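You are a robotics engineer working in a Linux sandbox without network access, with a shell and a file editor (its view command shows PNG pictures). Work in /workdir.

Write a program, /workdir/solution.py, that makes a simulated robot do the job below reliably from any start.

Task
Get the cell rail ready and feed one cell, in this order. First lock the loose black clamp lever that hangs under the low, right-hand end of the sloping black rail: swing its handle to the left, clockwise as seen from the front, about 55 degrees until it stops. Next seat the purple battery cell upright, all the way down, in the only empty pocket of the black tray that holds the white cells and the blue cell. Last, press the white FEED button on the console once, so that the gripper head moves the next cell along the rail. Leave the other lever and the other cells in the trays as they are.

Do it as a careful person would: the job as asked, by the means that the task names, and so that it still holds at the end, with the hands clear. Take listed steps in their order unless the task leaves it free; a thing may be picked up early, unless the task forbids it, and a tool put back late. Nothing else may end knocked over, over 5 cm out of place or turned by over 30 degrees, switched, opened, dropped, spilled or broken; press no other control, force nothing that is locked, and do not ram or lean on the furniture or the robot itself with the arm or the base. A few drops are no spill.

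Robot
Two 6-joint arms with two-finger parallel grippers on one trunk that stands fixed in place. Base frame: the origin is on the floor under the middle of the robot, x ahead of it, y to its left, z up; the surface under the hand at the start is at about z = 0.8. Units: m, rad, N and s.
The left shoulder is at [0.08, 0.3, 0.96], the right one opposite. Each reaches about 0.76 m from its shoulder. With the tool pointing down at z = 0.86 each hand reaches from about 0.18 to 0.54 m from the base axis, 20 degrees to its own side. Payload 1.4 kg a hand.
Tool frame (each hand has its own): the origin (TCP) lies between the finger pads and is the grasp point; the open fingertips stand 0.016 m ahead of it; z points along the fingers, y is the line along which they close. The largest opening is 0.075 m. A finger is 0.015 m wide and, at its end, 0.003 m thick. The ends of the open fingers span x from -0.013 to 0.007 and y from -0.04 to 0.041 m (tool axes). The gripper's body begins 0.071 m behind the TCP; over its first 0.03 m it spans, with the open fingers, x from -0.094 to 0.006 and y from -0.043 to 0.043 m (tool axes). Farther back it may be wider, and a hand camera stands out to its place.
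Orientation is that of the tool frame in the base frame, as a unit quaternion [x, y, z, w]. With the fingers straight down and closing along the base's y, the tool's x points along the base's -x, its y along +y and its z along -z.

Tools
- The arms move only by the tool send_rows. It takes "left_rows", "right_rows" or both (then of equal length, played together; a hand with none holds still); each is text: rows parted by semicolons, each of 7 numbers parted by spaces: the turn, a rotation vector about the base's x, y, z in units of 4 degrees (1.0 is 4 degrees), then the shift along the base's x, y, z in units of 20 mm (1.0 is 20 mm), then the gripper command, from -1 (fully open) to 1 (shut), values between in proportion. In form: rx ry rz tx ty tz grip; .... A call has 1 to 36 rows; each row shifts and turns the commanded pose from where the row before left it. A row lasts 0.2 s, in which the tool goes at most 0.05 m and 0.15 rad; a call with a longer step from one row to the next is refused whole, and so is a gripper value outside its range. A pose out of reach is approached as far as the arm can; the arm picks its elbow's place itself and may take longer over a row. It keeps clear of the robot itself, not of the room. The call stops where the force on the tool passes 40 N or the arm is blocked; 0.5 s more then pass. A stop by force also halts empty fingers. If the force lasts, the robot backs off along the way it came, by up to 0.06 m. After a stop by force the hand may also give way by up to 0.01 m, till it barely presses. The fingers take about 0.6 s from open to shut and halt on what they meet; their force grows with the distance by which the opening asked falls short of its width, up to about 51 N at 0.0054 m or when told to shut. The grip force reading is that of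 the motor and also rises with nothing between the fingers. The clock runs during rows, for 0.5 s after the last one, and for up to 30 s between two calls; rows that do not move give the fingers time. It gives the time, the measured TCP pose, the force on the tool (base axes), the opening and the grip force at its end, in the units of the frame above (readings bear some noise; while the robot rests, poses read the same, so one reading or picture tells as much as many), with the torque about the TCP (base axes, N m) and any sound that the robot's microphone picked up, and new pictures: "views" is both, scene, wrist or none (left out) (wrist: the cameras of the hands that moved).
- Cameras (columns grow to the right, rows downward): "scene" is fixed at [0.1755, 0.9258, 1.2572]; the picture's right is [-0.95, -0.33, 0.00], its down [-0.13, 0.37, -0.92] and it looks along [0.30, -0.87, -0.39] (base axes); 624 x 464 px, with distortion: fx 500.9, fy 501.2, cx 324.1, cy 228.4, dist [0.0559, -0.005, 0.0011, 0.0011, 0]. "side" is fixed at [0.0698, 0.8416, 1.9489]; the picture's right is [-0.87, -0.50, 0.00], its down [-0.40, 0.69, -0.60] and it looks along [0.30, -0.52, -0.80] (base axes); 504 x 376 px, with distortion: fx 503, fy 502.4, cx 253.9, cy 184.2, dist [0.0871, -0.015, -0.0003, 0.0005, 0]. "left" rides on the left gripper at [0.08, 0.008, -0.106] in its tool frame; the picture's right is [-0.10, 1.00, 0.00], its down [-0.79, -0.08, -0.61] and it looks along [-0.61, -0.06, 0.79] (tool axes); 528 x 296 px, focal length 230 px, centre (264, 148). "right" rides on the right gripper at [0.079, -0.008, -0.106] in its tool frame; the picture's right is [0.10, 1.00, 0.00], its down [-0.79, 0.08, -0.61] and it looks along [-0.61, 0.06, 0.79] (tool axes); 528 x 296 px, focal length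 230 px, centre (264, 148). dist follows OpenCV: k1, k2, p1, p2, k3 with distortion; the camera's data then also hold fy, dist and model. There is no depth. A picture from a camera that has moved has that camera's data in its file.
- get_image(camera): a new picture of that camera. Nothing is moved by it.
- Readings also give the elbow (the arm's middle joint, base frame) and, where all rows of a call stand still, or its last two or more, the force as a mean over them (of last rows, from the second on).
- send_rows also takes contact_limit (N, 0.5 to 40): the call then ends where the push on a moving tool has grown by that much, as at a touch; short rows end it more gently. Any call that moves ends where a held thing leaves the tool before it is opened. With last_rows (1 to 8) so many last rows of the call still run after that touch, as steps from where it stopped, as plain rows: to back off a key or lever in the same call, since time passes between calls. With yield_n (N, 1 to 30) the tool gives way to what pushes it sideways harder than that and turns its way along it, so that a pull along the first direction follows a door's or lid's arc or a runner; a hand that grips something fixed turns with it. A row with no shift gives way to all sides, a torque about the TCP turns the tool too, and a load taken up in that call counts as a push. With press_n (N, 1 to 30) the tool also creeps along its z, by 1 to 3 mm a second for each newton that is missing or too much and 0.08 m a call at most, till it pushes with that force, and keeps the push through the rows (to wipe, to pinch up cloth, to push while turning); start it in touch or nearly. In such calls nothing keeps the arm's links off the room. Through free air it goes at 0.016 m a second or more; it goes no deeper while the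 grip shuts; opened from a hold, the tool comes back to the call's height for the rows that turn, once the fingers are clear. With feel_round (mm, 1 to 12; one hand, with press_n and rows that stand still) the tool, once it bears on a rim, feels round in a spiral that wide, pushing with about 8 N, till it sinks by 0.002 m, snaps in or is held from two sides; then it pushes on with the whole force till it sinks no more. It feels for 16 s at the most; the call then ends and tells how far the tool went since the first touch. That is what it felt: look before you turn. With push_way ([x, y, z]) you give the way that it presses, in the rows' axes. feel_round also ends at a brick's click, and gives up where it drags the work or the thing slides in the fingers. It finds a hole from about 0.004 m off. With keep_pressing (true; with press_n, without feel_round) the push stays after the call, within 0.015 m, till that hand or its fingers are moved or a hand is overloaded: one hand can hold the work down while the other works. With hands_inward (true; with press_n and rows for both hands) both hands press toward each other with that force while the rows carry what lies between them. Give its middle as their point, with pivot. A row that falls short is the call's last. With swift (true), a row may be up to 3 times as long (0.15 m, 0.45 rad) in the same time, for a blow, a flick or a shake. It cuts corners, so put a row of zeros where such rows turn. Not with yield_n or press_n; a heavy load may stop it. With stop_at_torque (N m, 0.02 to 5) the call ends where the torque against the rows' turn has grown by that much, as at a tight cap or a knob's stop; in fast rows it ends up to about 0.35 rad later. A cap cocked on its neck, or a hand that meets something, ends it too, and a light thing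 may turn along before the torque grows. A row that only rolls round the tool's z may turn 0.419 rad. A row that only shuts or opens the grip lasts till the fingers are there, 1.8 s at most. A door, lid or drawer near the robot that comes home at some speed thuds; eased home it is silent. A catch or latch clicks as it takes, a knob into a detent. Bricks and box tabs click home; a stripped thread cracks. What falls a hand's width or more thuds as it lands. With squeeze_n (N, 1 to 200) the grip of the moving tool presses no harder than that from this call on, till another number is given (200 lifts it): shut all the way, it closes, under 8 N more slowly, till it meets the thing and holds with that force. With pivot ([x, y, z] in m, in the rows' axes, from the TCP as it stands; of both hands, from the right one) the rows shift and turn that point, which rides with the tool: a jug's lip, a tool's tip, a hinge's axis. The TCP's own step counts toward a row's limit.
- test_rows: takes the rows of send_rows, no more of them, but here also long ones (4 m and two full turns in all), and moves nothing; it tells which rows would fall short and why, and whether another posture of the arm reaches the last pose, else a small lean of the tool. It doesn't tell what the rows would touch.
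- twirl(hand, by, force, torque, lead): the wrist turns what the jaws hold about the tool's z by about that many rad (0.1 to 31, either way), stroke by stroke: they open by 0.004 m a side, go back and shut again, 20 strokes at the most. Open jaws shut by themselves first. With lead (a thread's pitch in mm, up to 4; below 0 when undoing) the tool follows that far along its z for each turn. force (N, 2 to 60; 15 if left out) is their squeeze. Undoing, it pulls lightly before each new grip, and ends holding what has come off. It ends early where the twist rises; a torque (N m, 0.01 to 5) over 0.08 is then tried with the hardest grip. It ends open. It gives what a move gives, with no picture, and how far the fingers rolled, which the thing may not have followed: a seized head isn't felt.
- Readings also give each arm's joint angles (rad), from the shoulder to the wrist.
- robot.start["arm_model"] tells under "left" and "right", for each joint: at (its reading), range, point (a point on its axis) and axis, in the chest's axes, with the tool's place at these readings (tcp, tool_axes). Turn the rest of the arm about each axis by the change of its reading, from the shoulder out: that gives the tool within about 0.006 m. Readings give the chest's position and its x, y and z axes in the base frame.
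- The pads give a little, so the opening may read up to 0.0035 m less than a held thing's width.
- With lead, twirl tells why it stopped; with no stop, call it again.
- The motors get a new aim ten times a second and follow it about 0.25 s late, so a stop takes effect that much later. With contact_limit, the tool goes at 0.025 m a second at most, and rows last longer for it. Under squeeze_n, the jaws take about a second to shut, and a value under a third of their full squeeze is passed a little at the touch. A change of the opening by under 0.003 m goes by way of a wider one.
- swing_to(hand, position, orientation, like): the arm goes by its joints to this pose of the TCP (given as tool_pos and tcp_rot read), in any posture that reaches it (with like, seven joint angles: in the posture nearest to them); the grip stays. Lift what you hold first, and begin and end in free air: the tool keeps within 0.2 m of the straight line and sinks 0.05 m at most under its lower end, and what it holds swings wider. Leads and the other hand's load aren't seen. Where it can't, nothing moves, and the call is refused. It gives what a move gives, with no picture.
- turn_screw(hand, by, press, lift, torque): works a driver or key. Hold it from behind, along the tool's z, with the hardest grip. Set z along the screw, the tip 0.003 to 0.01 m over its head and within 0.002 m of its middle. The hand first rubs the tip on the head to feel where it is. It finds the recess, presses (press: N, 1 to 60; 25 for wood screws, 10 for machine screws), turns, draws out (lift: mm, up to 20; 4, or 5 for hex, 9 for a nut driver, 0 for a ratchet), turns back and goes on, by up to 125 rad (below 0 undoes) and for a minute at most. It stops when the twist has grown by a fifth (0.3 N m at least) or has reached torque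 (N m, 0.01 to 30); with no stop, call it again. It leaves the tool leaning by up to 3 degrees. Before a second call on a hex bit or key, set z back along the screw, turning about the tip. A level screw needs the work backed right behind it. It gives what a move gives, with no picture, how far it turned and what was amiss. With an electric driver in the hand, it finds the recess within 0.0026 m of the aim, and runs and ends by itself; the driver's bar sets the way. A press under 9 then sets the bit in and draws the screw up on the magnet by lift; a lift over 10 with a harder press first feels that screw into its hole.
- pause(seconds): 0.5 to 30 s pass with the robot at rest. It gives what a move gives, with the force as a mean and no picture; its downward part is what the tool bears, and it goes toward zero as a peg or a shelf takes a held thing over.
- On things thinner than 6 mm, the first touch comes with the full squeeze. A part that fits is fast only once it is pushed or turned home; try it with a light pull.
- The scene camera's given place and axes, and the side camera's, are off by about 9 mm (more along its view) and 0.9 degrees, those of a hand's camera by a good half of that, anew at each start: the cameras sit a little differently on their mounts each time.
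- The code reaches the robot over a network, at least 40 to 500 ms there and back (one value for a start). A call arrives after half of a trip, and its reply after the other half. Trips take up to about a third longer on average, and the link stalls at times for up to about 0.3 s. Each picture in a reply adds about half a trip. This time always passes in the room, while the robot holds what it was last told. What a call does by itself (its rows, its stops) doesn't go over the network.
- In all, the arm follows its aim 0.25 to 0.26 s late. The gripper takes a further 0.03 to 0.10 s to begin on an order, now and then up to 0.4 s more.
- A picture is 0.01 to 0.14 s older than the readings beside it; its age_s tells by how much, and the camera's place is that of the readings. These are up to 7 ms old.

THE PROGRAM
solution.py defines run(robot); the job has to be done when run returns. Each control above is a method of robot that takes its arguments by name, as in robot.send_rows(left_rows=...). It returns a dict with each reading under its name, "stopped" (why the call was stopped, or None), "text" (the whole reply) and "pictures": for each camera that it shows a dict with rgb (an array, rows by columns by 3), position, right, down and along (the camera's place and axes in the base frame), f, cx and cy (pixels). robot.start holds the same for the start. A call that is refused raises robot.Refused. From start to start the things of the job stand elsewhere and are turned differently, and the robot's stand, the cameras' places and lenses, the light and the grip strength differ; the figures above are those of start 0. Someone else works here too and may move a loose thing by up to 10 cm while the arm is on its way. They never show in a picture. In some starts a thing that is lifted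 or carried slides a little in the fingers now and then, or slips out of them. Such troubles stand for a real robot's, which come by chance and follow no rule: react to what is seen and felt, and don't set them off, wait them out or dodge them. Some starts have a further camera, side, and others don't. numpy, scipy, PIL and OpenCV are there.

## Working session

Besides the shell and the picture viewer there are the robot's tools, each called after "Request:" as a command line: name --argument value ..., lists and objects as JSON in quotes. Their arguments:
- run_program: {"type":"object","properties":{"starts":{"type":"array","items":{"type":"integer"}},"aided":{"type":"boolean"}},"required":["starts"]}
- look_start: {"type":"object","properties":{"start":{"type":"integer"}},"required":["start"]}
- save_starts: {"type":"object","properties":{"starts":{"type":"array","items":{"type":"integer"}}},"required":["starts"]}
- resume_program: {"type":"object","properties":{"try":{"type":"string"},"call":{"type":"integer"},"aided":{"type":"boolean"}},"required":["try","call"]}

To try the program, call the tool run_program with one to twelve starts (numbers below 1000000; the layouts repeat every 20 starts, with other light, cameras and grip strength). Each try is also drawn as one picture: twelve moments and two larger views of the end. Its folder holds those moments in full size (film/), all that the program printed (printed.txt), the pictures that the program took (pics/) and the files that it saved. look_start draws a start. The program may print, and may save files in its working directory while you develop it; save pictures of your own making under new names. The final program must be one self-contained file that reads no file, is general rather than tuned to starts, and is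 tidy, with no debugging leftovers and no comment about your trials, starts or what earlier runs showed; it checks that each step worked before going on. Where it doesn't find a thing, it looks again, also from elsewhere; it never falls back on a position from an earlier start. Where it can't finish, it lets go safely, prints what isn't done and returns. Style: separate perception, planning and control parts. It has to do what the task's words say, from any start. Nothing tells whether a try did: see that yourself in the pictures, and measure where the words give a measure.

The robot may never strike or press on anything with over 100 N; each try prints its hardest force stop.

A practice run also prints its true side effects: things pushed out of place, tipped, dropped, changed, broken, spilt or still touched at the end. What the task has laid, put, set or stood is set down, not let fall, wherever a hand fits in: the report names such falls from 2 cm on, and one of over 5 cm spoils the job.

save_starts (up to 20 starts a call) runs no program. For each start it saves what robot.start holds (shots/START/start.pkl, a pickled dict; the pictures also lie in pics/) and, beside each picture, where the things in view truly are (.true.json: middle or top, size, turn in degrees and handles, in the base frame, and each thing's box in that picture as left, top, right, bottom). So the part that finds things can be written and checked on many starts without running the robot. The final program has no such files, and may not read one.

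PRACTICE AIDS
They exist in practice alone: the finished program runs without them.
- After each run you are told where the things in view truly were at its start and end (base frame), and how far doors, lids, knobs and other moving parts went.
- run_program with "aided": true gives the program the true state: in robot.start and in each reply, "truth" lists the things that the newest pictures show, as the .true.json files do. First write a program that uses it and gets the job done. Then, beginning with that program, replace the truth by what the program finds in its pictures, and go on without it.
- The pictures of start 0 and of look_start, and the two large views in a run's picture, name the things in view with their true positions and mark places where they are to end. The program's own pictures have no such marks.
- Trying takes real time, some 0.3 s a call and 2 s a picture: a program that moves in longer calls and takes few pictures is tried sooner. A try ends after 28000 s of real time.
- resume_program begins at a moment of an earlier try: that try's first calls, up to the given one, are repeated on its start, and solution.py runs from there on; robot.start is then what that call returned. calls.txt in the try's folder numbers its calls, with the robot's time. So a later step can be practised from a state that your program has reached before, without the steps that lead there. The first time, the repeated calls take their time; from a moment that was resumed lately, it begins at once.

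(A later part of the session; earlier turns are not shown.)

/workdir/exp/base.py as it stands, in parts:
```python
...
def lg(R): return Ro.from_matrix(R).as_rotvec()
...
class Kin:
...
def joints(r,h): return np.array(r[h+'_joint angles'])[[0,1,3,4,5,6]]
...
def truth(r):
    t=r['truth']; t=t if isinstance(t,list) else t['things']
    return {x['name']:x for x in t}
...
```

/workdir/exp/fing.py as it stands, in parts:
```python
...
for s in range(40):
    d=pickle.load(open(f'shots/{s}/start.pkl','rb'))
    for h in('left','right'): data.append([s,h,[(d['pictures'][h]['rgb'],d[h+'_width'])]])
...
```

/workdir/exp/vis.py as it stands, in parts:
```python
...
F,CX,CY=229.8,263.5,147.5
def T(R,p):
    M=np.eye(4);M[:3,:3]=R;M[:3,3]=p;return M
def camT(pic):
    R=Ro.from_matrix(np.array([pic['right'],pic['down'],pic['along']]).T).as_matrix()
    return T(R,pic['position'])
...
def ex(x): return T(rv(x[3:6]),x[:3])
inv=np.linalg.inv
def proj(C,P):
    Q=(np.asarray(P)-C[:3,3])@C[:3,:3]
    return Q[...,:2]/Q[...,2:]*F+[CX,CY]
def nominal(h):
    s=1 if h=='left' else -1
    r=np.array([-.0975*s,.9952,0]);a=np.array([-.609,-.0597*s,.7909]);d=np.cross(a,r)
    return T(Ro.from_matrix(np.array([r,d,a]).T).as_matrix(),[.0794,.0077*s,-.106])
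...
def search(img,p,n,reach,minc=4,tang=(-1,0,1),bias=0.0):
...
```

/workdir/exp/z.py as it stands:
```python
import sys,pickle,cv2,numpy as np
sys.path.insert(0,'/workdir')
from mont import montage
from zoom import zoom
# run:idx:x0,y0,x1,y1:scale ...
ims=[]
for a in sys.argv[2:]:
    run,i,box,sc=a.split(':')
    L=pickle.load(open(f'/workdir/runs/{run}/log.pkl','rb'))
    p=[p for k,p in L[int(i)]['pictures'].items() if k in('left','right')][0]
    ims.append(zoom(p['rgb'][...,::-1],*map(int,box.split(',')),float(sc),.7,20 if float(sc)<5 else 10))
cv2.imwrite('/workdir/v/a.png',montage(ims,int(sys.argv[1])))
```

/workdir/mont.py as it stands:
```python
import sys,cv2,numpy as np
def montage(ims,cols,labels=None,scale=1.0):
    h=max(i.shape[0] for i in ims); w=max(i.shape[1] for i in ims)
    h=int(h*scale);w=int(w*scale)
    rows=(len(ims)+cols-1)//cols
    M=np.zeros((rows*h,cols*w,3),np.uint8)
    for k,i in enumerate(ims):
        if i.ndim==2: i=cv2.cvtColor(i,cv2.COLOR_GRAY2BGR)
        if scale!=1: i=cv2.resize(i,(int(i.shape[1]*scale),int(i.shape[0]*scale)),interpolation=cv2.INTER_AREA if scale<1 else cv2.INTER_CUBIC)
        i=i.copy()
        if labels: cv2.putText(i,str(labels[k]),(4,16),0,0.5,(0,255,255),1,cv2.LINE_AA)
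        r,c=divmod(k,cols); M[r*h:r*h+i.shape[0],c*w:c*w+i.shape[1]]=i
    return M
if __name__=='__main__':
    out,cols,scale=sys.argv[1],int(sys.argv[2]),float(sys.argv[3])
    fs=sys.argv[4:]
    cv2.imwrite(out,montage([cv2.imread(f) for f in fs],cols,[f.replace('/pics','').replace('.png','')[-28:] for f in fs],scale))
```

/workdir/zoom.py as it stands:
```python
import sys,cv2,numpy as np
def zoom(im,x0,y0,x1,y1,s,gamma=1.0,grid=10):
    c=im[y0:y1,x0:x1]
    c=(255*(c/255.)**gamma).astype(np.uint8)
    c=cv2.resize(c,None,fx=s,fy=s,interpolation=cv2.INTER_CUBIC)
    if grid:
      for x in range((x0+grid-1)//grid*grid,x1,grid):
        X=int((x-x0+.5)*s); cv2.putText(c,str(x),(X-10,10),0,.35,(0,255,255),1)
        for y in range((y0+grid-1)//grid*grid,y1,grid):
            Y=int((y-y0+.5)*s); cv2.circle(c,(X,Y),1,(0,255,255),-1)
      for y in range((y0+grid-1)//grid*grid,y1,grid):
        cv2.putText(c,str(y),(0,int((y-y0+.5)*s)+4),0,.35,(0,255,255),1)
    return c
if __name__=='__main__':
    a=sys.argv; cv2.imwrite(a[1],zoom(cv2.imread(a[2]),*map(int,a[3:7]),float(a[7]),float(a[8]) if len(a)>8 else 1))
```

View /workdir/v/a.png

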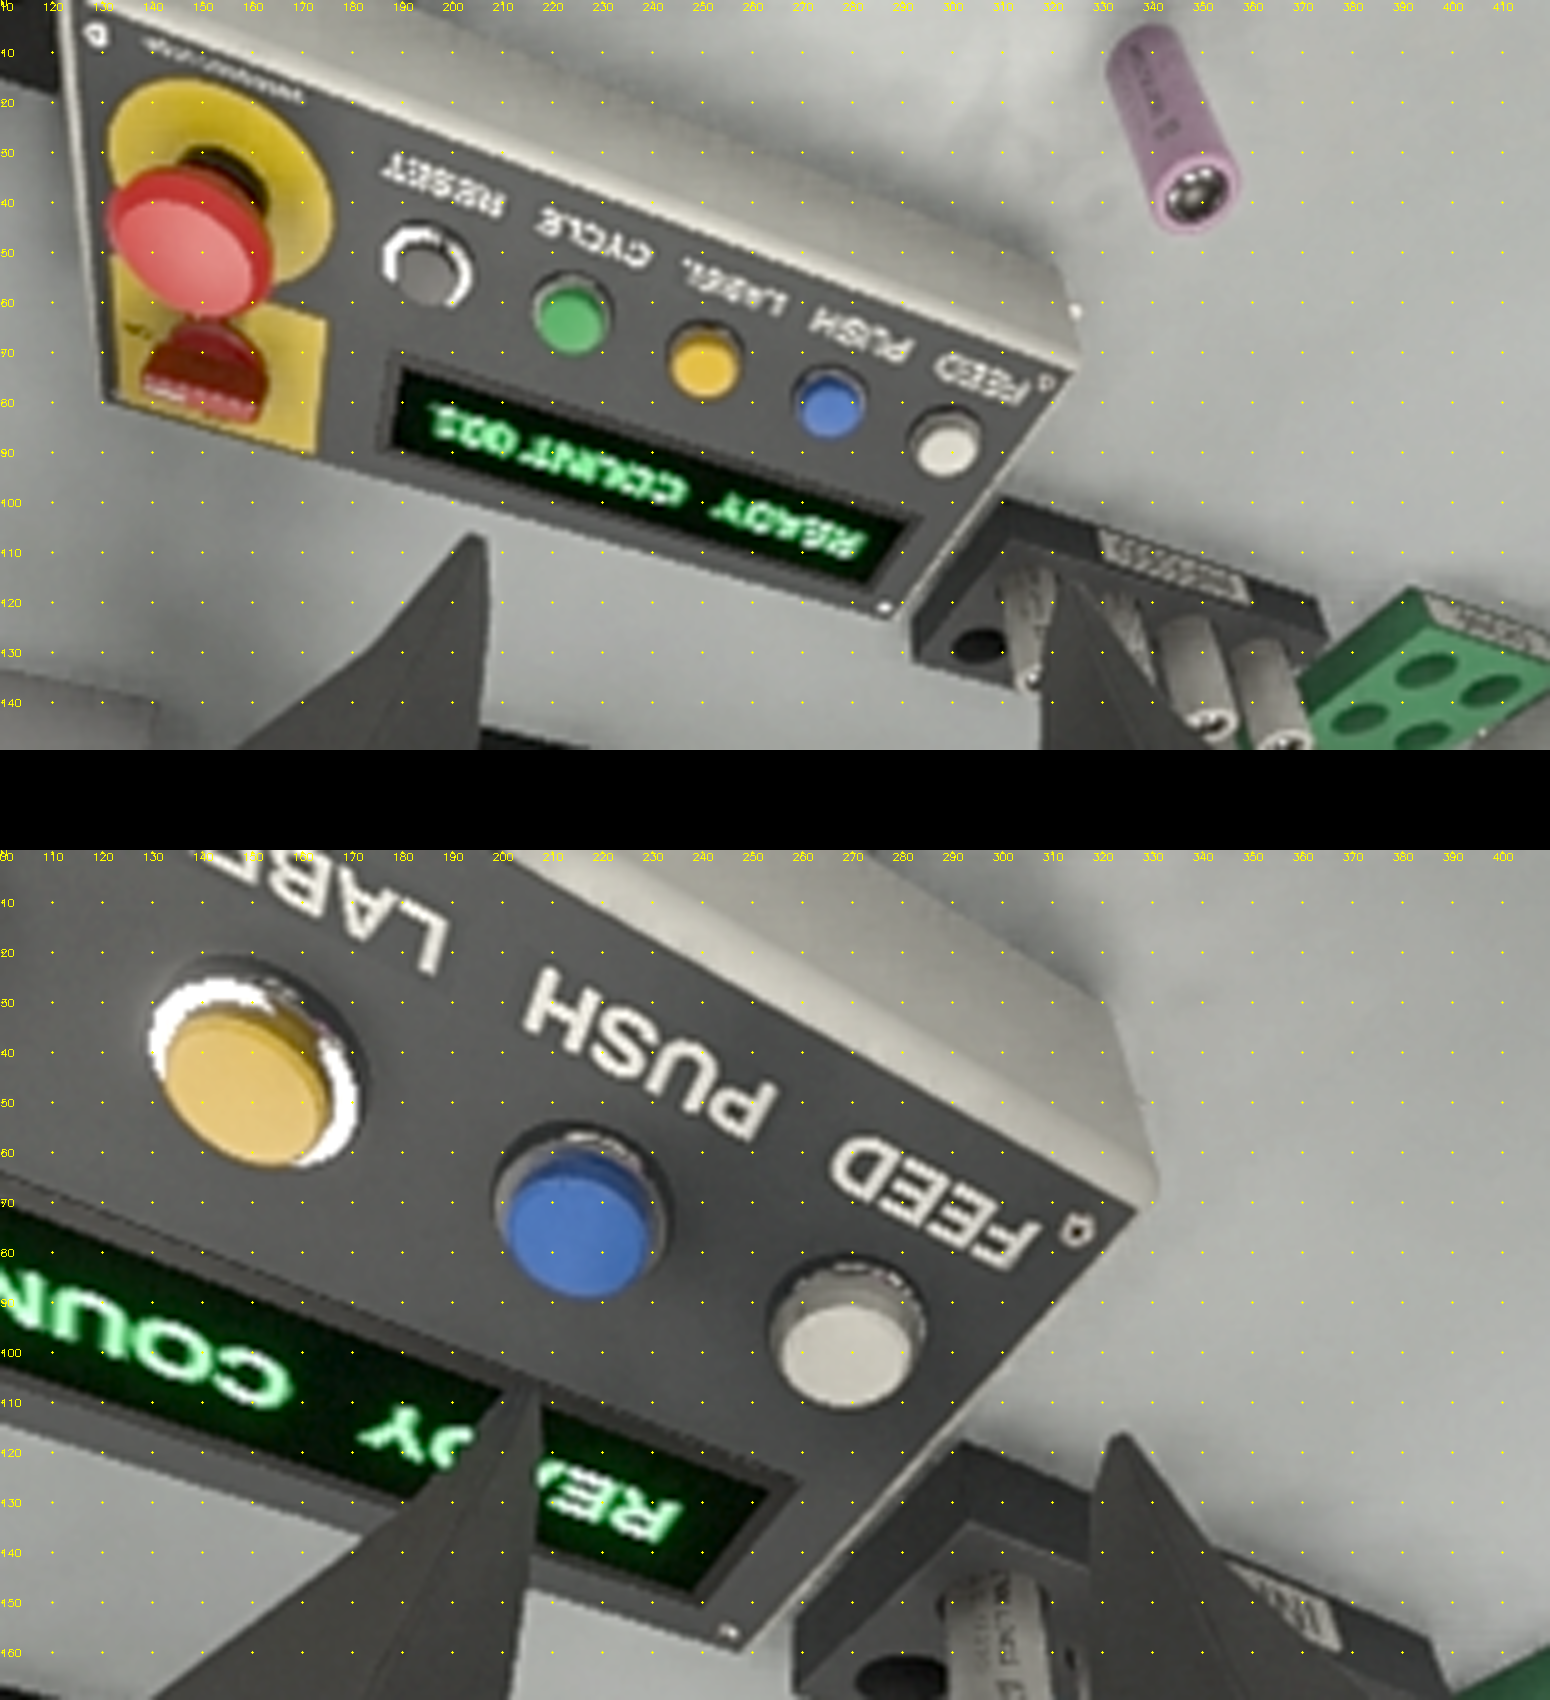

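View /workdir/v/b.png

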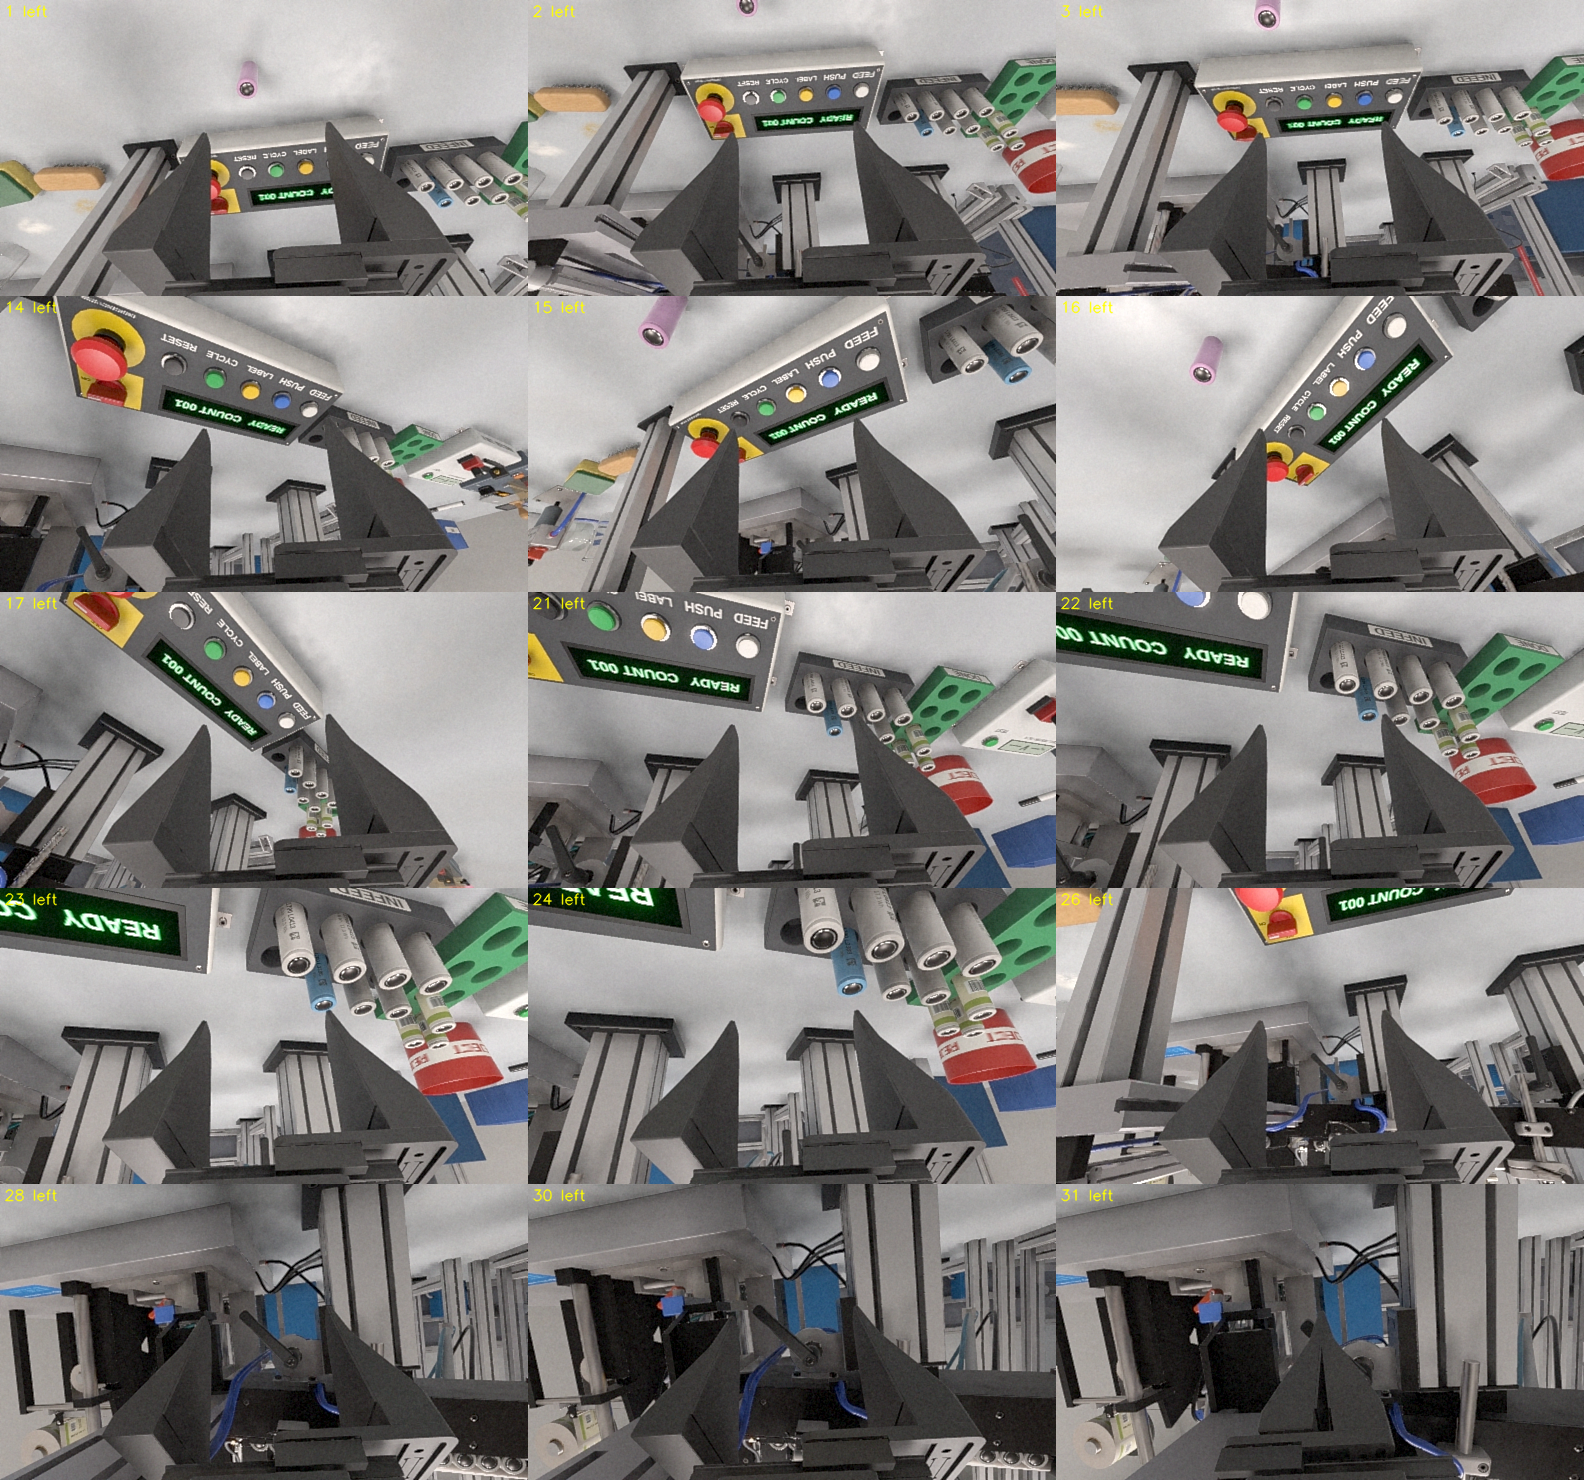

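```bash
cd /workdir && cat > exp/trk.py <<'E'
from vis import *
import sys; sys.path.insert(0,'/workdir')
from mont import montage
V,XM=pickle.load(open('/workdir/exp/fing.pkl','rb'))
PAR=dict(px0=-.0352,px1=.0863,py0=-.2475,py1=.0241,zp=.053,dx0=.0381,dx1=.0711,dy0=-.1627,dy1=.006,zd=.054,rb=.009,zb=.0605,re=.024,ye=-.213,sx1=.079,sy1=-.188,sy0=-.238,
 ax=.2875,ay0=-.164,ay1=-.042,by0=.1565,by1=.28,zf=.01,cx0=-.0336,cy0=-.351,cy1=-.271)
def seg(a,b,n):
    a=np.array(a,float);b=np.array(b,float);t=(np.arange(n)+.5)/n
    return a+t[:,None]*(b-a),np.tile((b-a)/np.linalg.norm(b-a),(n,1))
def arc(c,r,a0,a1,n):
    t=np.linspace(a0,a1,n);u=np.c_[np.cos(t),np.sin(t),0*t]
    return np.array(c)+r*u,np.sign(a1-a0)*np.c_[-u[:,1],u[:,0],0*t]
def machine(p,eye):
    g=type('o',(),p);E={}
    # clockwise seen from above: dark inside
    E['pf']=seg((g.px0,g.py0,g.zp),(g.px0,g.py1,g.zp),24);E['pl']=seg((g.px0,g.py1,g.zp),(g.px1,g.py1,g.zp),12)
    E['pb']=seg((g.px1,g.py1,g.zp),(g.px1,g.py0+.07,g.zp),18);E['pr']=seg((g.px1-.06,g.py0,g.zp),(g.px0,g.py0,g.zp),6)
    E['df']=seg((g.dx0,g.dy0,g.zd),(g.dx0,g.dy1,g.zd),16);E['dl']=seg((g.dx0,g.dy1,g.zd),(g.dx1,g.dy1,g.zd),5)
    E['db']=seg((g.dx1,g.dy1,g.zd),(g.dx1,g.dy0,g.zd),16);E['dr']=seg((g.dx1,g.dy0,g.zd),(g.dx0,g.dy0,g.zd),5)
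    for k in range(4):
        a=np.arctan2(-.04*k-eye[1],-eye[0]);E['b%d'%k]=arc((0,-.04*k,g.zb),g.rb,a-1,a+1,5)
    E['es']=arc((0,g.ye,g.zp),g.re,np.pi/2,np.pi*1.4,9)
    E['sl']=seg((g.sx1,g.sy1,g.zp),(g.sx1-.045,g.sy1,g.zp),5)
    for nm,y0,y1 in(('a',g.ay0,g.ay1),('b',g.by0,g.by1)):
        E[nm+'f']=seg((g.ax,y0,0),(g.ax,y1,0),12)
        z=0 if eye[1]>y1 else g.zf;E[nm+'l']=seg((g.ax,y1,z),(g.ax+.03,y1,z),3)
        z=0 if eye[1]<y0 else g.zf;E[nm+'r']=seg((g.ax+.03,y0,z),(g.ax,y0,z),3)
    E['cf']=seg((g.cx0,g.cy0,0),(g.cx0,g.cy1-.02,0),6)
    return np.vstack([e[0] for e in E.values()]),np.vstack([e[1] for e in E.values()]),np.concatenate([[k]*len(e[0]) for k,e in E.items()])
def pn(C,P,D):
    p=proj(C,P);t=proj(C,P+1e-4*D)-p;t/=np.linalg.norm(t,axis=1)[:,None]
    return p,np.c_[t[:,1],-t[:,0]]
FO=np.vstack([V,[[.007,.025,-.06],[-.02,.03,-.072],[-.09,0,-.07],[.0,0,-.072]]])
def gmask(M,w):
    m=np.zeros((296,528),np.uint8)
    for sg in(-1,1):
        Q=np.c_[FO[:,0],sg*(w/2+FO[:,1]),FO[:,2]];p=proj(M,Q)
        for I in([0,1,2,4,5],[2,3,5,6,7,8,9]): cv2.fillConvexPoly(m,cv2.convexHull(np.round(p[I]).astype(np.int32)),1)
    B=np.array([[x,y,z] for x in(-.094,.006) for y in(-.045,.045) for z in(-.062,-.09)])
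    cv2.fillConvexPoly(m,cv2.convexHull(np.round(proj(M,B)).astype(np.int32)),1)
    return cv2.dilate(m,np.ones((7,7),np.uint8))
def visible(C,P,mask):
    p=proj(C,P);z=(P-C[:3,3])@C[:3,2]
    ok=(z>.02)&(p[:,0]>3)&(p[:,0]<524)&(p[:,1]>3)&(p[:,1]<292)
    i=np.round(p[ok]).astype(int);ok[ok]=mask[i[:,1],i[:,0]]==0
    return ok
def sample(img,q): return cv2.remap(img,q[...,0].astype(np.float32),q[...,1].astype(np.float32),1)
def coarse(img,mask,C,P,D,span=.11,step=.011):
    g=np.log(cv2.GaussianBlur(img,(0,0),1.5)+15);gx=cv2.Sobel(g,-1,1,0)/8*(mask==0);gy=cv2.Sobel(g,-1,0,1)/8*(mask==0)
    mag=np.hypot(gx,gy)+.04;gx/=mag;gy/=mag
    z=(P-C[:3,3])@C[:3,2];P=P[z>.03];D=D[z>.03]
    best=(-1e9,None);r=np.arange(-span,span+1e-6,step)
    for rz in r[::2]:
        C1=C@ex(np.r_[0,0,0,0,0,rz]);_,n=pn(C1,P,D)
        W=np.stack(np.meshgrid(r,r,[0]),-1).reshape(-1,3);R=Ro.from_rotvec(W).as_matrix()
        Q=((P-C1[:3,3])@C1[:3,:3])@R;p=Q[...,:2]/Q[...,2:]*F+[CX,CY]
        s=(np.maximum(sample(gx,p)*n[:,0]+sample(gy,p)*n[:,1],0)**2).sum(1)
        if s.max()>best[0]:best=(s.max(),C1@T(R[s.argmax()],[0,0,0]))
    return best[1]
def fit(img,mask,C0,C,par,reaches=(6,4,3,2,2)):
    for reach in reaches:
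        P,D,nm=machine(par,C[:3,3]);v=visible(C,P,mask);p,n=pn(C,P,D)
        if v.sum()<5:return C,None
        q,ok,_=search(img,np.nan_to_num(p).clip(-10,600),n,reach,5,bias=.3);ok&=v
        def f(x):
            Cx=C@ex(x);d=inv(C0)@Cx
            return np.r_[((proj(Cx,P)-q)*n).sum(1)[ok]/.4,d[:3,3]/.008,lg(d[:3,:3])/.06]
        x=np.zeros(6)
        for it in range(4):
            r=f(x);J=np.array([(f(x+e*1e-6)-r)/1e-6 for e in np.eye(6)]).T
            w=np.r_[1/(1+(r[:-6]*.4/(.25*reach))**2),np.ones(6)];H=J.T@(J*w[:,None]);x-=np.linalg.solve(H,J.T@(w*r))
        C=C@ex(x)
    return C,dict(q=q,n=n,ok=ok,v=v,r=((proj(C,P)-q)*n).sum(1),nm=nm,cov=inv(H))
RUNS=[('004',0),('004',2),('005',9),('005',13),('005',18),('005',3)]
def views(runs=RUNS):
    out=[]
    for a,s in runs:
        L=pickle.load(open(f'/workdir/runs/{a}_start{s}/log.pkl','rb'));tr={}
        for r in L[::-1]: 
            if 'truth' in r: tr.update(truth(r))
        O=np.array([.517,tr['white feed button']['centre'][1],.8]);h='left' if O[1]>.2 else 'right';x=XM[2*s+(h=='right')]
        for i,r in enumerate(L):
            if h in r.get('pictures',{}):
                pic=r['pictures'][h];C0=T(np.eye(3),-O)@camT(pic)@ex(x);M=nominal(h)@ex(x)
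                out.append(dict(run=f'{a}_start{s}',s=s,i=i,h=h,rgb=pic['rgb'],C0=C0,M=M,w=r[h+'_width'],q=joints(r,h),O=O,tr=tr,F=r[h+'_contact_force'],kin=Kin(L[0],h)))
    return out
def val(rgb): return (rgb.max(2).astype(np.float32)+rgb.astype(np.float32).mean(2))/2
if __name__=='__main__':
    VS=views()
    for v in VS:
        img=val(v['rgb']);m=gmask(v['M'],v['w']);P,D,_=machine(PAR,v['C0'][:3,3])
        C=coarse(img,m,v['C0'],P,D);C,o=fit(img,m,v['C0'],C,PAR);v['C']=C;v['o']=o
        if o: print(v['s'],v['i'],o['v'].sum(),(o['ok']&(abs(o['r'])<.7)).sum(),'%.2f'%np.median(abs(o['r'][o['ok']])),((C[:3,3]-v['C0'][:3,3])*1e3).round(1),np.degrees(lg(C[:3,:3]@v['C0'][:3,:3].T)).round(1))
    pickle.dump(VS,open('/workdir/exp/vs.pkl','wb'))
E
time python3 exp/trk.py | awk '{printf "%s%s", $0, (NR%2? "   |   ":"\n")}'
```

```text
0 0 35 30 0.20 [ 7.5 -5.9 -0.2] [0.4 1.2 2.8]   |   0 1 90 72 0.17 [2.6 1.8 2.4] [-1.2  0.9  1.9]
0 4 61 41 0.16 [ -9.3  -4.1 -12.1] [-0.8 -2.   2.3]   |   0 5 52 40 0.17 [-0.5  0.6  9.1] [-1.1  1.4  1.9]
0 6 43 40 0.12 [ 4.5  1.9 -2.7] [-0.8  0.5  1.6]   |   0 7 33 32 0.09 [ 1.8  4.7 -0.4] [-1.1  0.4  1.4]
0 8 44 36 0.11 [-0.6  5.8  1.4] [-1.3  0.4  1.4]   |   0 9 60 45 0.21 [0.7 4.6 8.2] [-1.6  1.3  1.8]
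0 10 175 143 0.15 [ 0.  -1.2  1.2] [-1.3  0.8  2.3]   |   0 11 143 110 0.22 [ 0.6 -0.7  1.4] [-1.7  0.6  1.6]
0 12 123 98 0.29 [ 1.5 -2.6  3. ] [-1.4  0.9  1.9]   |   0 13 129 117 0.11 [ 3.6 -2.6 -1.9] [-1.9 -0.   2.2]
0 14 117 106 0.11 [ 4.3 -3.  -0.9] [-1.5  0.1  2.4]   |   0 15 78 66 0.15 [ 5.6 -1.3 -1.6] [-1.5  0.1  2.2]
0 17 77 67 0.11 [-1.1  0.2  0.5] [-1.6  1.1  1.6]   |   0 18 18 17 0.04 [-10.6  -3.4   3. ] [-1.9  3.3  1.1]
0 22 80 70 0.10 [-0.5  0.3 -0.9] [-1.5  1.1  1.8]   |   2 0 70 47 0.18 [ 4.  -2.8 -1.8] [ 0.1 -0.5 -0.7]
2 1 92 54 0.22 [-1.5  6.2 -6. ] [-1.2 -1.5 -2.1]   |   2 4 48 34 0.12 [-19.4  -1.4   9.7] [-0.1 -1.6 -1.1]
2 5 46 37 0.19 [ 2.9  4.3 -7.1] [-0.9 -1.4 -1.8]   |   2 6 49 38 0.19 [ 3.8  3.5 -7.5] [-0.9 -1.4 -1.7]
2 7 56 39 0.20 [  6.7   8.6 -12.8] [-0.9 -1.7 -1.8]   |   2 8 60 42 0.24 [ 0.4 10.  -4.1] [-0.9 -1.1 -2.4]
2 9 43 24 0.27 [-6.2  6.2  1.4] [-0.8 -1.2 -2.1]   |   2 10 173 137 0.16 [-1.6  2.9  1.8] [-0.1 -0.6 -1.6]
2 11 114 98 0.24 [-2.8  3.3  3.9] [-0.2 -0.3 -1.8]   |   2 12 113 96 0.37 [-2.   2.3  2.1] [-0.3 -0.3 -1.9]
2 13 18 18 0.08 [ 9.9 11.5 -5.4] [ 0.2  0.4 -1.7]   |   2 14 24 19 0.05 [ 4.6  4.  -2.4] [ 0.5  0.2 -1.2]
2 15 28 24 0.04 [-2.9  4.9  0.4] [ 0.2 -0.1 -1.8]   |   2 17 110 90 0.14 [-1.6  5.4  1.2] [ 0.2 -0.5 -1.8]
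2 18 20 16 0.11 [ 7.4 -5.4 -4.3] [ 1.8 -0.4 -0.1]   |   2 22 111 93 0.13 [-1.7  4.6  0.2] [ 0.2 -0.6 -1.9]
9 0 59 43 0.14 [-0.3  5.5 -2.2] [-2.2 -1.9  1.2]   |   9 1 136 112 0.17 [-3.   3.6 -2.6] [-2.  -2.3  1.7]
9 2 175 145 0.20 [-3.2  0.7 -0.7] [-2.  -2.1  1.5]   |   9 3 178 136 0.30 [-1.8 -0.7  1.9] [-2.  -1.9  1.2]
9 4 177 143 0.19 [-3.   0.5 -0.3] [-2.  -2.1  1.4]   |   9 5 173 148 0.21 [-3.   3.4 -2.6] [-2.2 -2.4  1. ]
9 6 177 145 0.21 [-3.4 -0.1 -0.5] [-2.  -2.1  1.4]   |   9 7 177 144 0.18 [-2.9 -0.8  0.3] [-2.1 -1.9  1.4]
9 8 176 147 0.21 [-3.2 -1.7 -0.4] [-2.  -2.   1.3]   |   9 9 134 117 0.18 [-4.1  1.   0.1] [-2.2 -2.2  0.7]
9 10 177 149 0.21 [-3.4 -0.9 -0.5] [-2.  -2.1  1.2]   |   9 11 178 148 0.30 [-2.5 -1.3  3.7] [-2.2 -1.9  0.7]
9 12 178 117 0.31 [-1.5 -1.5  6. ] [-2.1 -1.7  0.1]   |   9 13 172 132 0.23 [-1.2 -2.6  5. ] [-2.  -1.7  0.4]
9 14 145 118 0.12 [-1.2  1.   1.5] [-2.3 -2.2  1. ]   |   9 15 163 140 0.12 [-3.  -1.4 -1.9] [-1.4 -2.2  1.3]
9 16 138 127 0.09 [-5.9  0.1 -4.4] [-2.  -2.3  1.5]   |   9 17 145 131 0.10 [-2.1  3.4  2.5] [-1.9 -2.4  1.1]
9 18 118 102 0.16 [-2.5  1.8 -2.4] [-1.8 -2.6  1.1]   |   9 19 117 93 0.14 [-2.3  1.9 -2.1] [-1.7 -2.6  1.1]
9 20 112 97 0.12 [-1.8  1.6 -1.8] [-1.7 -2.5  1.1]   |   9 21 131 107 0.15 [ 1.   1.6 -3. ] [-1.  -2.9  1.3]
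9 22 122 100 0.17 [ 2.7  1.6 -5.7] [-1.  -3.1  1.7]   |   9 23 110 91 0.11 [ 1.2  1.6 -3.3] [-1.  -2.8  1.4]
9 24 108 92 0.09 [ 0.3  1.5 -2.6] [-1.  -2.8  1.5]   |   9 26 70 63 0.13 [-3.4  0.9  0.9] [-2.3 -1.8  0.7]
9 27 18 17 0.08 [12.8  5.2 -5.1] [-2.7 -1.3 -0.4]   |   9 30 16 4 0.03 [-1.1  5.6 -9.1] [-1.3  7.8  1.2]
9 32 73 66 0.13 [-3.8  1.  -0.7] [-2.3 -1.8  0.8]   |   13 0 81 49 0.16 [0.9 0.8 0.2] [ 0.8 -1.1 -2. ]
13 1 98 65 0.30 [-2.4  5.6  1.9] [ 0.2 -1.3 -2.5]   |   13 2 152 130 0.14 [-2.1  3.9  2.5] [ 1.1 -0.5 -1.8]
13 3 151 118 0.16 [-1.4  2.4  3.7] [ 1.4 -0.2 -1.5]   |   13 4 150 127 0.14 [-2.5  5.2  2.4] [ 1.1 -0.6 -1.6]
13 5 147 128 0.13 [-1.6  4.3  2.1] [ 1.  -0.5 -1.9]   |   13 6 150 124 0.12 [-2.3  4.9  2.2] [ 1.  -0.6 -1.7]
13 7 152 129 0.11 [-2.5  4.8  2.1] [ 1.  -0.7 -1.6]   |   13 8 150 128 0.12 [-2.2  4.1  2.6] [ 1.  -0.6 -1.8]
13 9 124 112 0.13 [-2.8  5.6  1.9] [ 1.3 -0.6 -1.4]   |   13 10 150 130 0.12 [-1.8  4.2  2.5] [ 1.  -0.6 -1.9]
13 11 161 137 0.18 [-3.2  3.5  4. ] [ 1.5 -0.2 -1.2]   |   13 12 170 107 0.14 [-0.4  1.   4. ] [ 1.7 -0.  -0.6]
13 13 152 111 0.17 [1.1 4.9 0.9] [ 1.5 -0.4 -1.1]   |   13 14 144 117 0.14 [-4.   4.1  1.4] [ 0.9 -0.5 -1.7]
13 15 165 130 0.14 [1.1 1.7 2.1] [ 1.5 -0.6 -1.7]   |   13 16 167 141 0.10 [1.  0.5 3.5] [ 1.1 -0.5 -1.5]
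13 17 108 101 0.13 [-5.3 -1.  -0.1] [ 1.5 -0.5 -1.8]   |   13 18 127 109 0.16 [-1.   1.9  0. ] [ 1.2 -0.5 -1.7]
13 19 119 104 0.14 [-1.1  1.9 -0.2] [ 1.  -0.5 -1.8]   |   13 20 97 79 0.13 [-1.   2.4 -0.6] [ 0.9 -0.4 -1.9]
13 21 60 51 0.07 [-1.6  1.9 -0.5] [ 1.2 -0.2 -1.6]   |   13 22 41 33 0.06 [ 2.5  6.3 -8.9] [ 1.2 -0.9 -1.4]
13 23 28 23 0.07 [ 1.1 11.6 -1.3] [ 0.9 -0.1 -1.8]   |   13 24 27 22 0.03 [ 0.4  2.8 -0.9] [ 1.4  0.  -0.7]
13 26 89 70 0.11 [ 2.6  6.  -7.3] [ 1.3 -1.4 -1.5]   |   13 27 31 27 0.11 [15.6 -0.4 -7.6] [ 2.  -0.6 -0.3]
13 32 106 85 0.16 [-1.1  4.2  1.8] [ 1.2 -0.9 -1.9]   |   18 0 46 36 0.22 [10.   2.7 -1.8] [ 1.1  1.5 -1.9]
18 1 93 74 0.16 [5.2 4.2 2.1] [ 0.7  1.6 -1.6]   |   18 2 165 137 0.18 [ 2.6 -1.1  3. ] [ 1.1  2.2 -0.6]
18 3 168 134 0.20 [ 2.8 -1.2  2.6] [ 1.2  2.3 -0.2]   |   18 4 171 139 0.14 [ 2.5 -2.4  3.7] [ 1.4  2.1 -0.3]
18 5 165 134 0.15 [2.9 0.7 2.5] [ 0.5  2.2 -0.7]   |   18 6 167 135 0.18 [ 2.5 -0.3  3.2] [ 1.3  2.1 -0.3]
18 7 165 133 0.15 [2.2 1.  3.1] [ 1.5  2.  -0.3]   |   18 8 167 139 0.12 [ 2.6 -2.4  3.5] [ 1.3  2.1 -0.4]
18 9 161 132 0.14 [ 1.3 -0.1  2. ] [ 1.1  2.1 -0.3]   |   18 10 172 140 0.15 [ 2.2 -1.4  3.4] [ 1.2  2.1 -0.5]
18 11 178 145 0.20 [1.  0.7 2.8] [ 1.   2.3 -0.1]   |   18 12 178 109 0.34 [1.3 8.8 2.4] [ 0.5  2.5 -0.8]
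18 13 177 127 0.31 [ 2.4 -0.2  1.6] [1.  2.5 0.4]   |   18 14 156 120 0.15 [ 2.3 -0.5  1.4] [ 1.2  2.2 -0.3]
18 15 160 131 0.10 [ 3.9 -4.   2.2] [ 1.1  2.3 -0.4]   |   18 16 132 117 0.14 [ 3.3 -2.   2.2] [ 1.3  2.  -0.2]
18 17 149 131 0.13 [ 2.1 -1.5 -1.6] [ 0.9  2.2 -0.7]   |   18 18 139 112 0.14 [ 3.3 -2.6  0.7] [ 0.5  2.2 -0.6]
18 19 116 98 0.14 [ 3.6 -3.4  0.2] [ 0.5  2.2 -0.6]   |   18 20 115 104 0.19 [ 4.1 -3.7  0.7] [ 0.5  2.3 -0.6]
18 21 128 114 0.16 [ 3.2 -4.5 -0.3] [ 0.3  2.3 -0.5]   |   18 22 95 81 0.13 [ 4.4 -4.9 -3.3] [ 0.4  2.2 -0.1]
18 23 65 61 0.14 [ 4.6 -7.2 -2.6] [ 0.3  2.4 -0.2]   |   18 24 51 50 0.15 [ 3.3 -8.3 -3.1] [0.3 2.4 0.1]
18 26 75 66 0.08 [ 3.3  0.2 -3.4] [1.6 1.7 0.2]   |   18 27 18 16 0.08 [15.1  7.1 -8.3] [ 1.   2.1 -0.5]
18 32 80 68 0.09 [ 2.1  1.6 -0.7] [1.8 1.7 0.2]   |   3 0 26 25 0.07 [ 1.5 -5.8  1.3] [ 1.8 -1.2  1.1]
3 1 101 84 0.18 [-4.  -4.2 -2.8] [ 1.7 -3.   0.9]   |   3 2 154 127 0.16 [-3.7 -3.1 -0.9] [ 1.2 -3.   1.4]
3 3 163 127 0.22 [-2.8 -5.9  1.4] [ 1.2 -2.9  1.9]   |   3 4 157 134 0.15 [-4.2 -2.7 -0.8] [ 1.2 -3.1  1.5]
3 5 151 127 0.19 [-4.1 -3.7 -1. ] [ 1.7 -2.9  1.5]   |   3 6 155 128 0.15 [-3.6 -4.  -1. ] [ 1.5 -3.   1.8]
3 7 151 127 0.13 [-3.7 -3.8 -0.9] [ 1.2 -3.1  1.8]   |   3 8 157 125 0.19 [-3.8 -3.  -0.6] [ 1.1 -3.   1.4]
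3 9 130 116 0.17 [-4.  -3.8 -0.4] [ 1.  -3.2  1.7]   |   3 10 158 127 0.14 [-4.  -5.6 -0.8] [ 1.5 -3.1  1.6]
3 11 172 136 0.18 [-2.8 -4.5  4. ] [ 0.8 -3.   1.9]   |   3 12 172 117 0.17 [-1.5 -4.3  6.1] [ 0.3 -2.9  2.2]
3 13 154 117 0.21 [-1.4 -5.5  4.9] [ 0.5 -2.9  2.4]   |   3 14 141 121 0.12 [-1.9 -3.8 -1.6] [ 1.2 -3.5  1.6]
3 15 171 143 0.09 [-4.3 -6.3  0.7] [ 2.2 -2.5  1.7]   |   3 16 153 128 0.12 [-7.2 -6.4  0.9] [ 1.5 -3.3  1.9]
3 17 136 127 0.11 [-2.7 -2.7 -2.2] [ 1.9 -2.9  1.5]   |   3 18 117 105 0.16 [-3.2 -5.1 -3.3] [ 1.9 -2.9  1.6]
3 19 112 88 0.13 [-2.7 -4.9 -3.7] [ 2.  -2.8  1.6]   |   3 20 111 99 0.16 [-2.4 -4.9 -3.2] [ 2.  -2.8  1.6]
3 21 132 123 0.11 [-1.7 -1.9 -3.8] [ 2.5 -2.3  1.6]   |   3 22 119 104 0.08 [-2.6 -1.6 -3.7] [ 2.5 -2.3  1.9]
3 23 93 84 0.07 [-2.5 -2.5 -3.4] [ 2.5 -2.2  1.9]   |   3 24 79 70 0.08 [-2.2 -3.  -3.9] [ 2.5 -2.2  1.9]
3 26 76 67 0.12 [-4.2 -4.6  0.4] [ 0.1 -3.2  1.9]   |   3 27 21 17 0.13 [-2.1 -6.2  4.8] [-0.2 -2.6  1.9]
3 31 13 2 0.01 [-4.1  2.5 -5.9] [-1.7  5.4  3.5]   |   3 32 82 71 0.09 [-4.6 -5.7  0.6] [ 0.3 -3.2  1.9]
real	0m7.669s
user	0m7.340s
sys	0m0.453s
```

```bash
cd /workdir && cat > exp/ba.py <<'E'
from trk import *
VS=pickle.load(open('/workdir/exp/vs.pkl','rb'))
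par=dict(PAR);K=list(par);extra=np.zeros(5)
def res(v,C,par,e):
    o=v['o'];P,D,_=machine(par,v['C'][:3,3]);p=proj(C,P);u=(p-[CX,CY]);p=p+u*e[1]+e[2:4]+u*(u**2).sum(1)[:,None]/F**2*e[4]
    return (((p-o['q'])*o['n']).sum(1)+e[0])[o['ok']]
for it in range(4):
    n=len(K)+5;H=np.zeros((n,n));b=np.zeros(n);keep=[]
    G=[v for v in VS if v['o'] and (v['o']['ok']&(abs(v['o']['r'])<.7)).sum()>95]
    for v in G:
        f=lambda y:res(v,v['C']@ex(y[:6]),{k:par[k]+y[6+i] for i,k in enumerate(K)},extra+y[-5:])
        r=f(np.zeros(n+6));J=np.array([(f(e*1e-6)-r)/1e-6 for e in np.eye(n+6)]).T
        w=1/(1+(r/.3)**2)**2/.15**2;A=J.T@(J*w[:,None]);g=J.T@(w*r);Ai=inv(A[:6,:6])
        H+=A[6:,6:]-A[6:,:6]@Ai@A[:6,6:];b+=g[6:]-A[6:,:6]@Ai@g[:6];keep.append((Ai,A[:6,6:],g[:6]))
    pr=np.r_[[1/.005**2]*len(K),1,1e3,1,1,1e3];pr[K.index('ye')]=1e12
    d=-np.linalg.solve(H+np.diag(pr),b)
    for i,k in enumerate(K):par[k]+=d[i]
    extra+=d[-5:]
    for v,(Ai,B,g) in zip(G,keep): v['C']=v['C']@ex(-Ai@(g+B@d))
sd=np.sqrt(np.diag(inv(H+np.diag(pr))))
print({k:round(float(x),4) for k,x in par.items()},extra,sd)
nm=np.concatenate([v['o']['nm'][v['o']['ok']] for v in G]);r=np.concatenate([res(v,v['C'],par,extra) for v in G])
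for k in dict.fromkeys(nm): print(k,'%.2f %.2f %.2f'%(np.median(r[nm==k]),np.median(abs(r[nm==k])),np.mean(abs(r[nm==k])>.6)),end=' | ')
print([ (v['s'],) for v in []])
L=pickle.load(open('runs/005_start9/log.pkl','rb'));print({k:x for k,x in L[3]['pictures']['right'].items() if k!='rgb'})
print([pickle.load(open(f'shots/{s}/start.pkl','rb'))['pictures']['right']['f'] for s in range(12)])
E
time python3 exp/ba.py; python3 exp/z.py 1 005_start13:27:130,0,528,296:3.5 005_start3:28:100,0,498,296:3.5
```

```text
{'px0': -0.0348, 'px1': 0.0871, 'py0': -0.247, 'py1': 0.0248, 'zp': 0.052, 'dx0': 0.0375, 'dx1': 0.0708, 'dy0': -0.1627, 'dy1': 0.0068, 'zd': 0.0538, 'rb': 0.0087, 'zb': 0.0613, 're': 0.0254, 'ye': -0.213, 'sx1': 0.0949, 'sy1': -0.1853, 'sy0': -0.238, 'ax': 0.2854, 'ay0': -0.1637, 'ay1': -0.0404, 'by0': 0.1571, 'by1': 0.2813, 'zf': 0.014, 'cx0': -0.0341, 'cy0': -0.3513, 'cy1': -0.272} [-0.0072 -0.0032 -0.0031 -0.1771 -0.0012] [0.     0.0001 0.0001 0.     0.0001 0.     0.0001 0.     0.     0.0001 0.     0.0001 0.0001 0.     0.0044 0.0001 0.005  0.0003 0.0001 0.0001 0.0002 0.0006 0.0003 0.0001 0.005  0.005  0.0098 0.0008
 0.0568 0.2143 0.0003]
pf -0.00 0.06 0.00 | pl 0.00 0.06 0.02 | pb 0.01 0.09 0.00 | pr 0.00 0.05 0.03 | df 0.00 0.09 0.02 | dl 0.00 0.07 0.03 | db -0.06 0.13 0.18 | dr 0.00 0.06 0.01 | b0 0.08 0.10 0.02 | b1 -0.07 0.12 0.06 | b2 0.06 0.08 0.07 | b3 -0.01 0.11 0.14 | es 0.44 0.46 0.35 | sl 0.06 0.09 0.00 | af -0.01 0.07 0.00 | al -0.08 0.15 0.04 | ar -0.06 0.16 0.08 | bf 0.02 0.08 0.01 | bl -0.45 0.46 0.14 | br 0.00 0.05 0.00 | cf -0.00 0.07 0.01 | []
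{'position': array([ 0.2835, -0.3262,  1.0625]), 'right': array([-0.0067,  0.9992, -0.0389]), 'down': array([0.4687, 0.0375, 0.8826]), 'along': array([ 0.8833, -0.0123, -0.4686]), 'f': 229.8, 'cx': 264.0, 'cy': 148.0, 'age_s': 0.02}
[229.8, 229.8, 229.8, 229.8, 229.8, 229.8, 229.8, 229.8, 229.8, 229.8, 229.8, 229.8]
real	0m6.129s
user	0m6.222s
sys	0m0.076s
```

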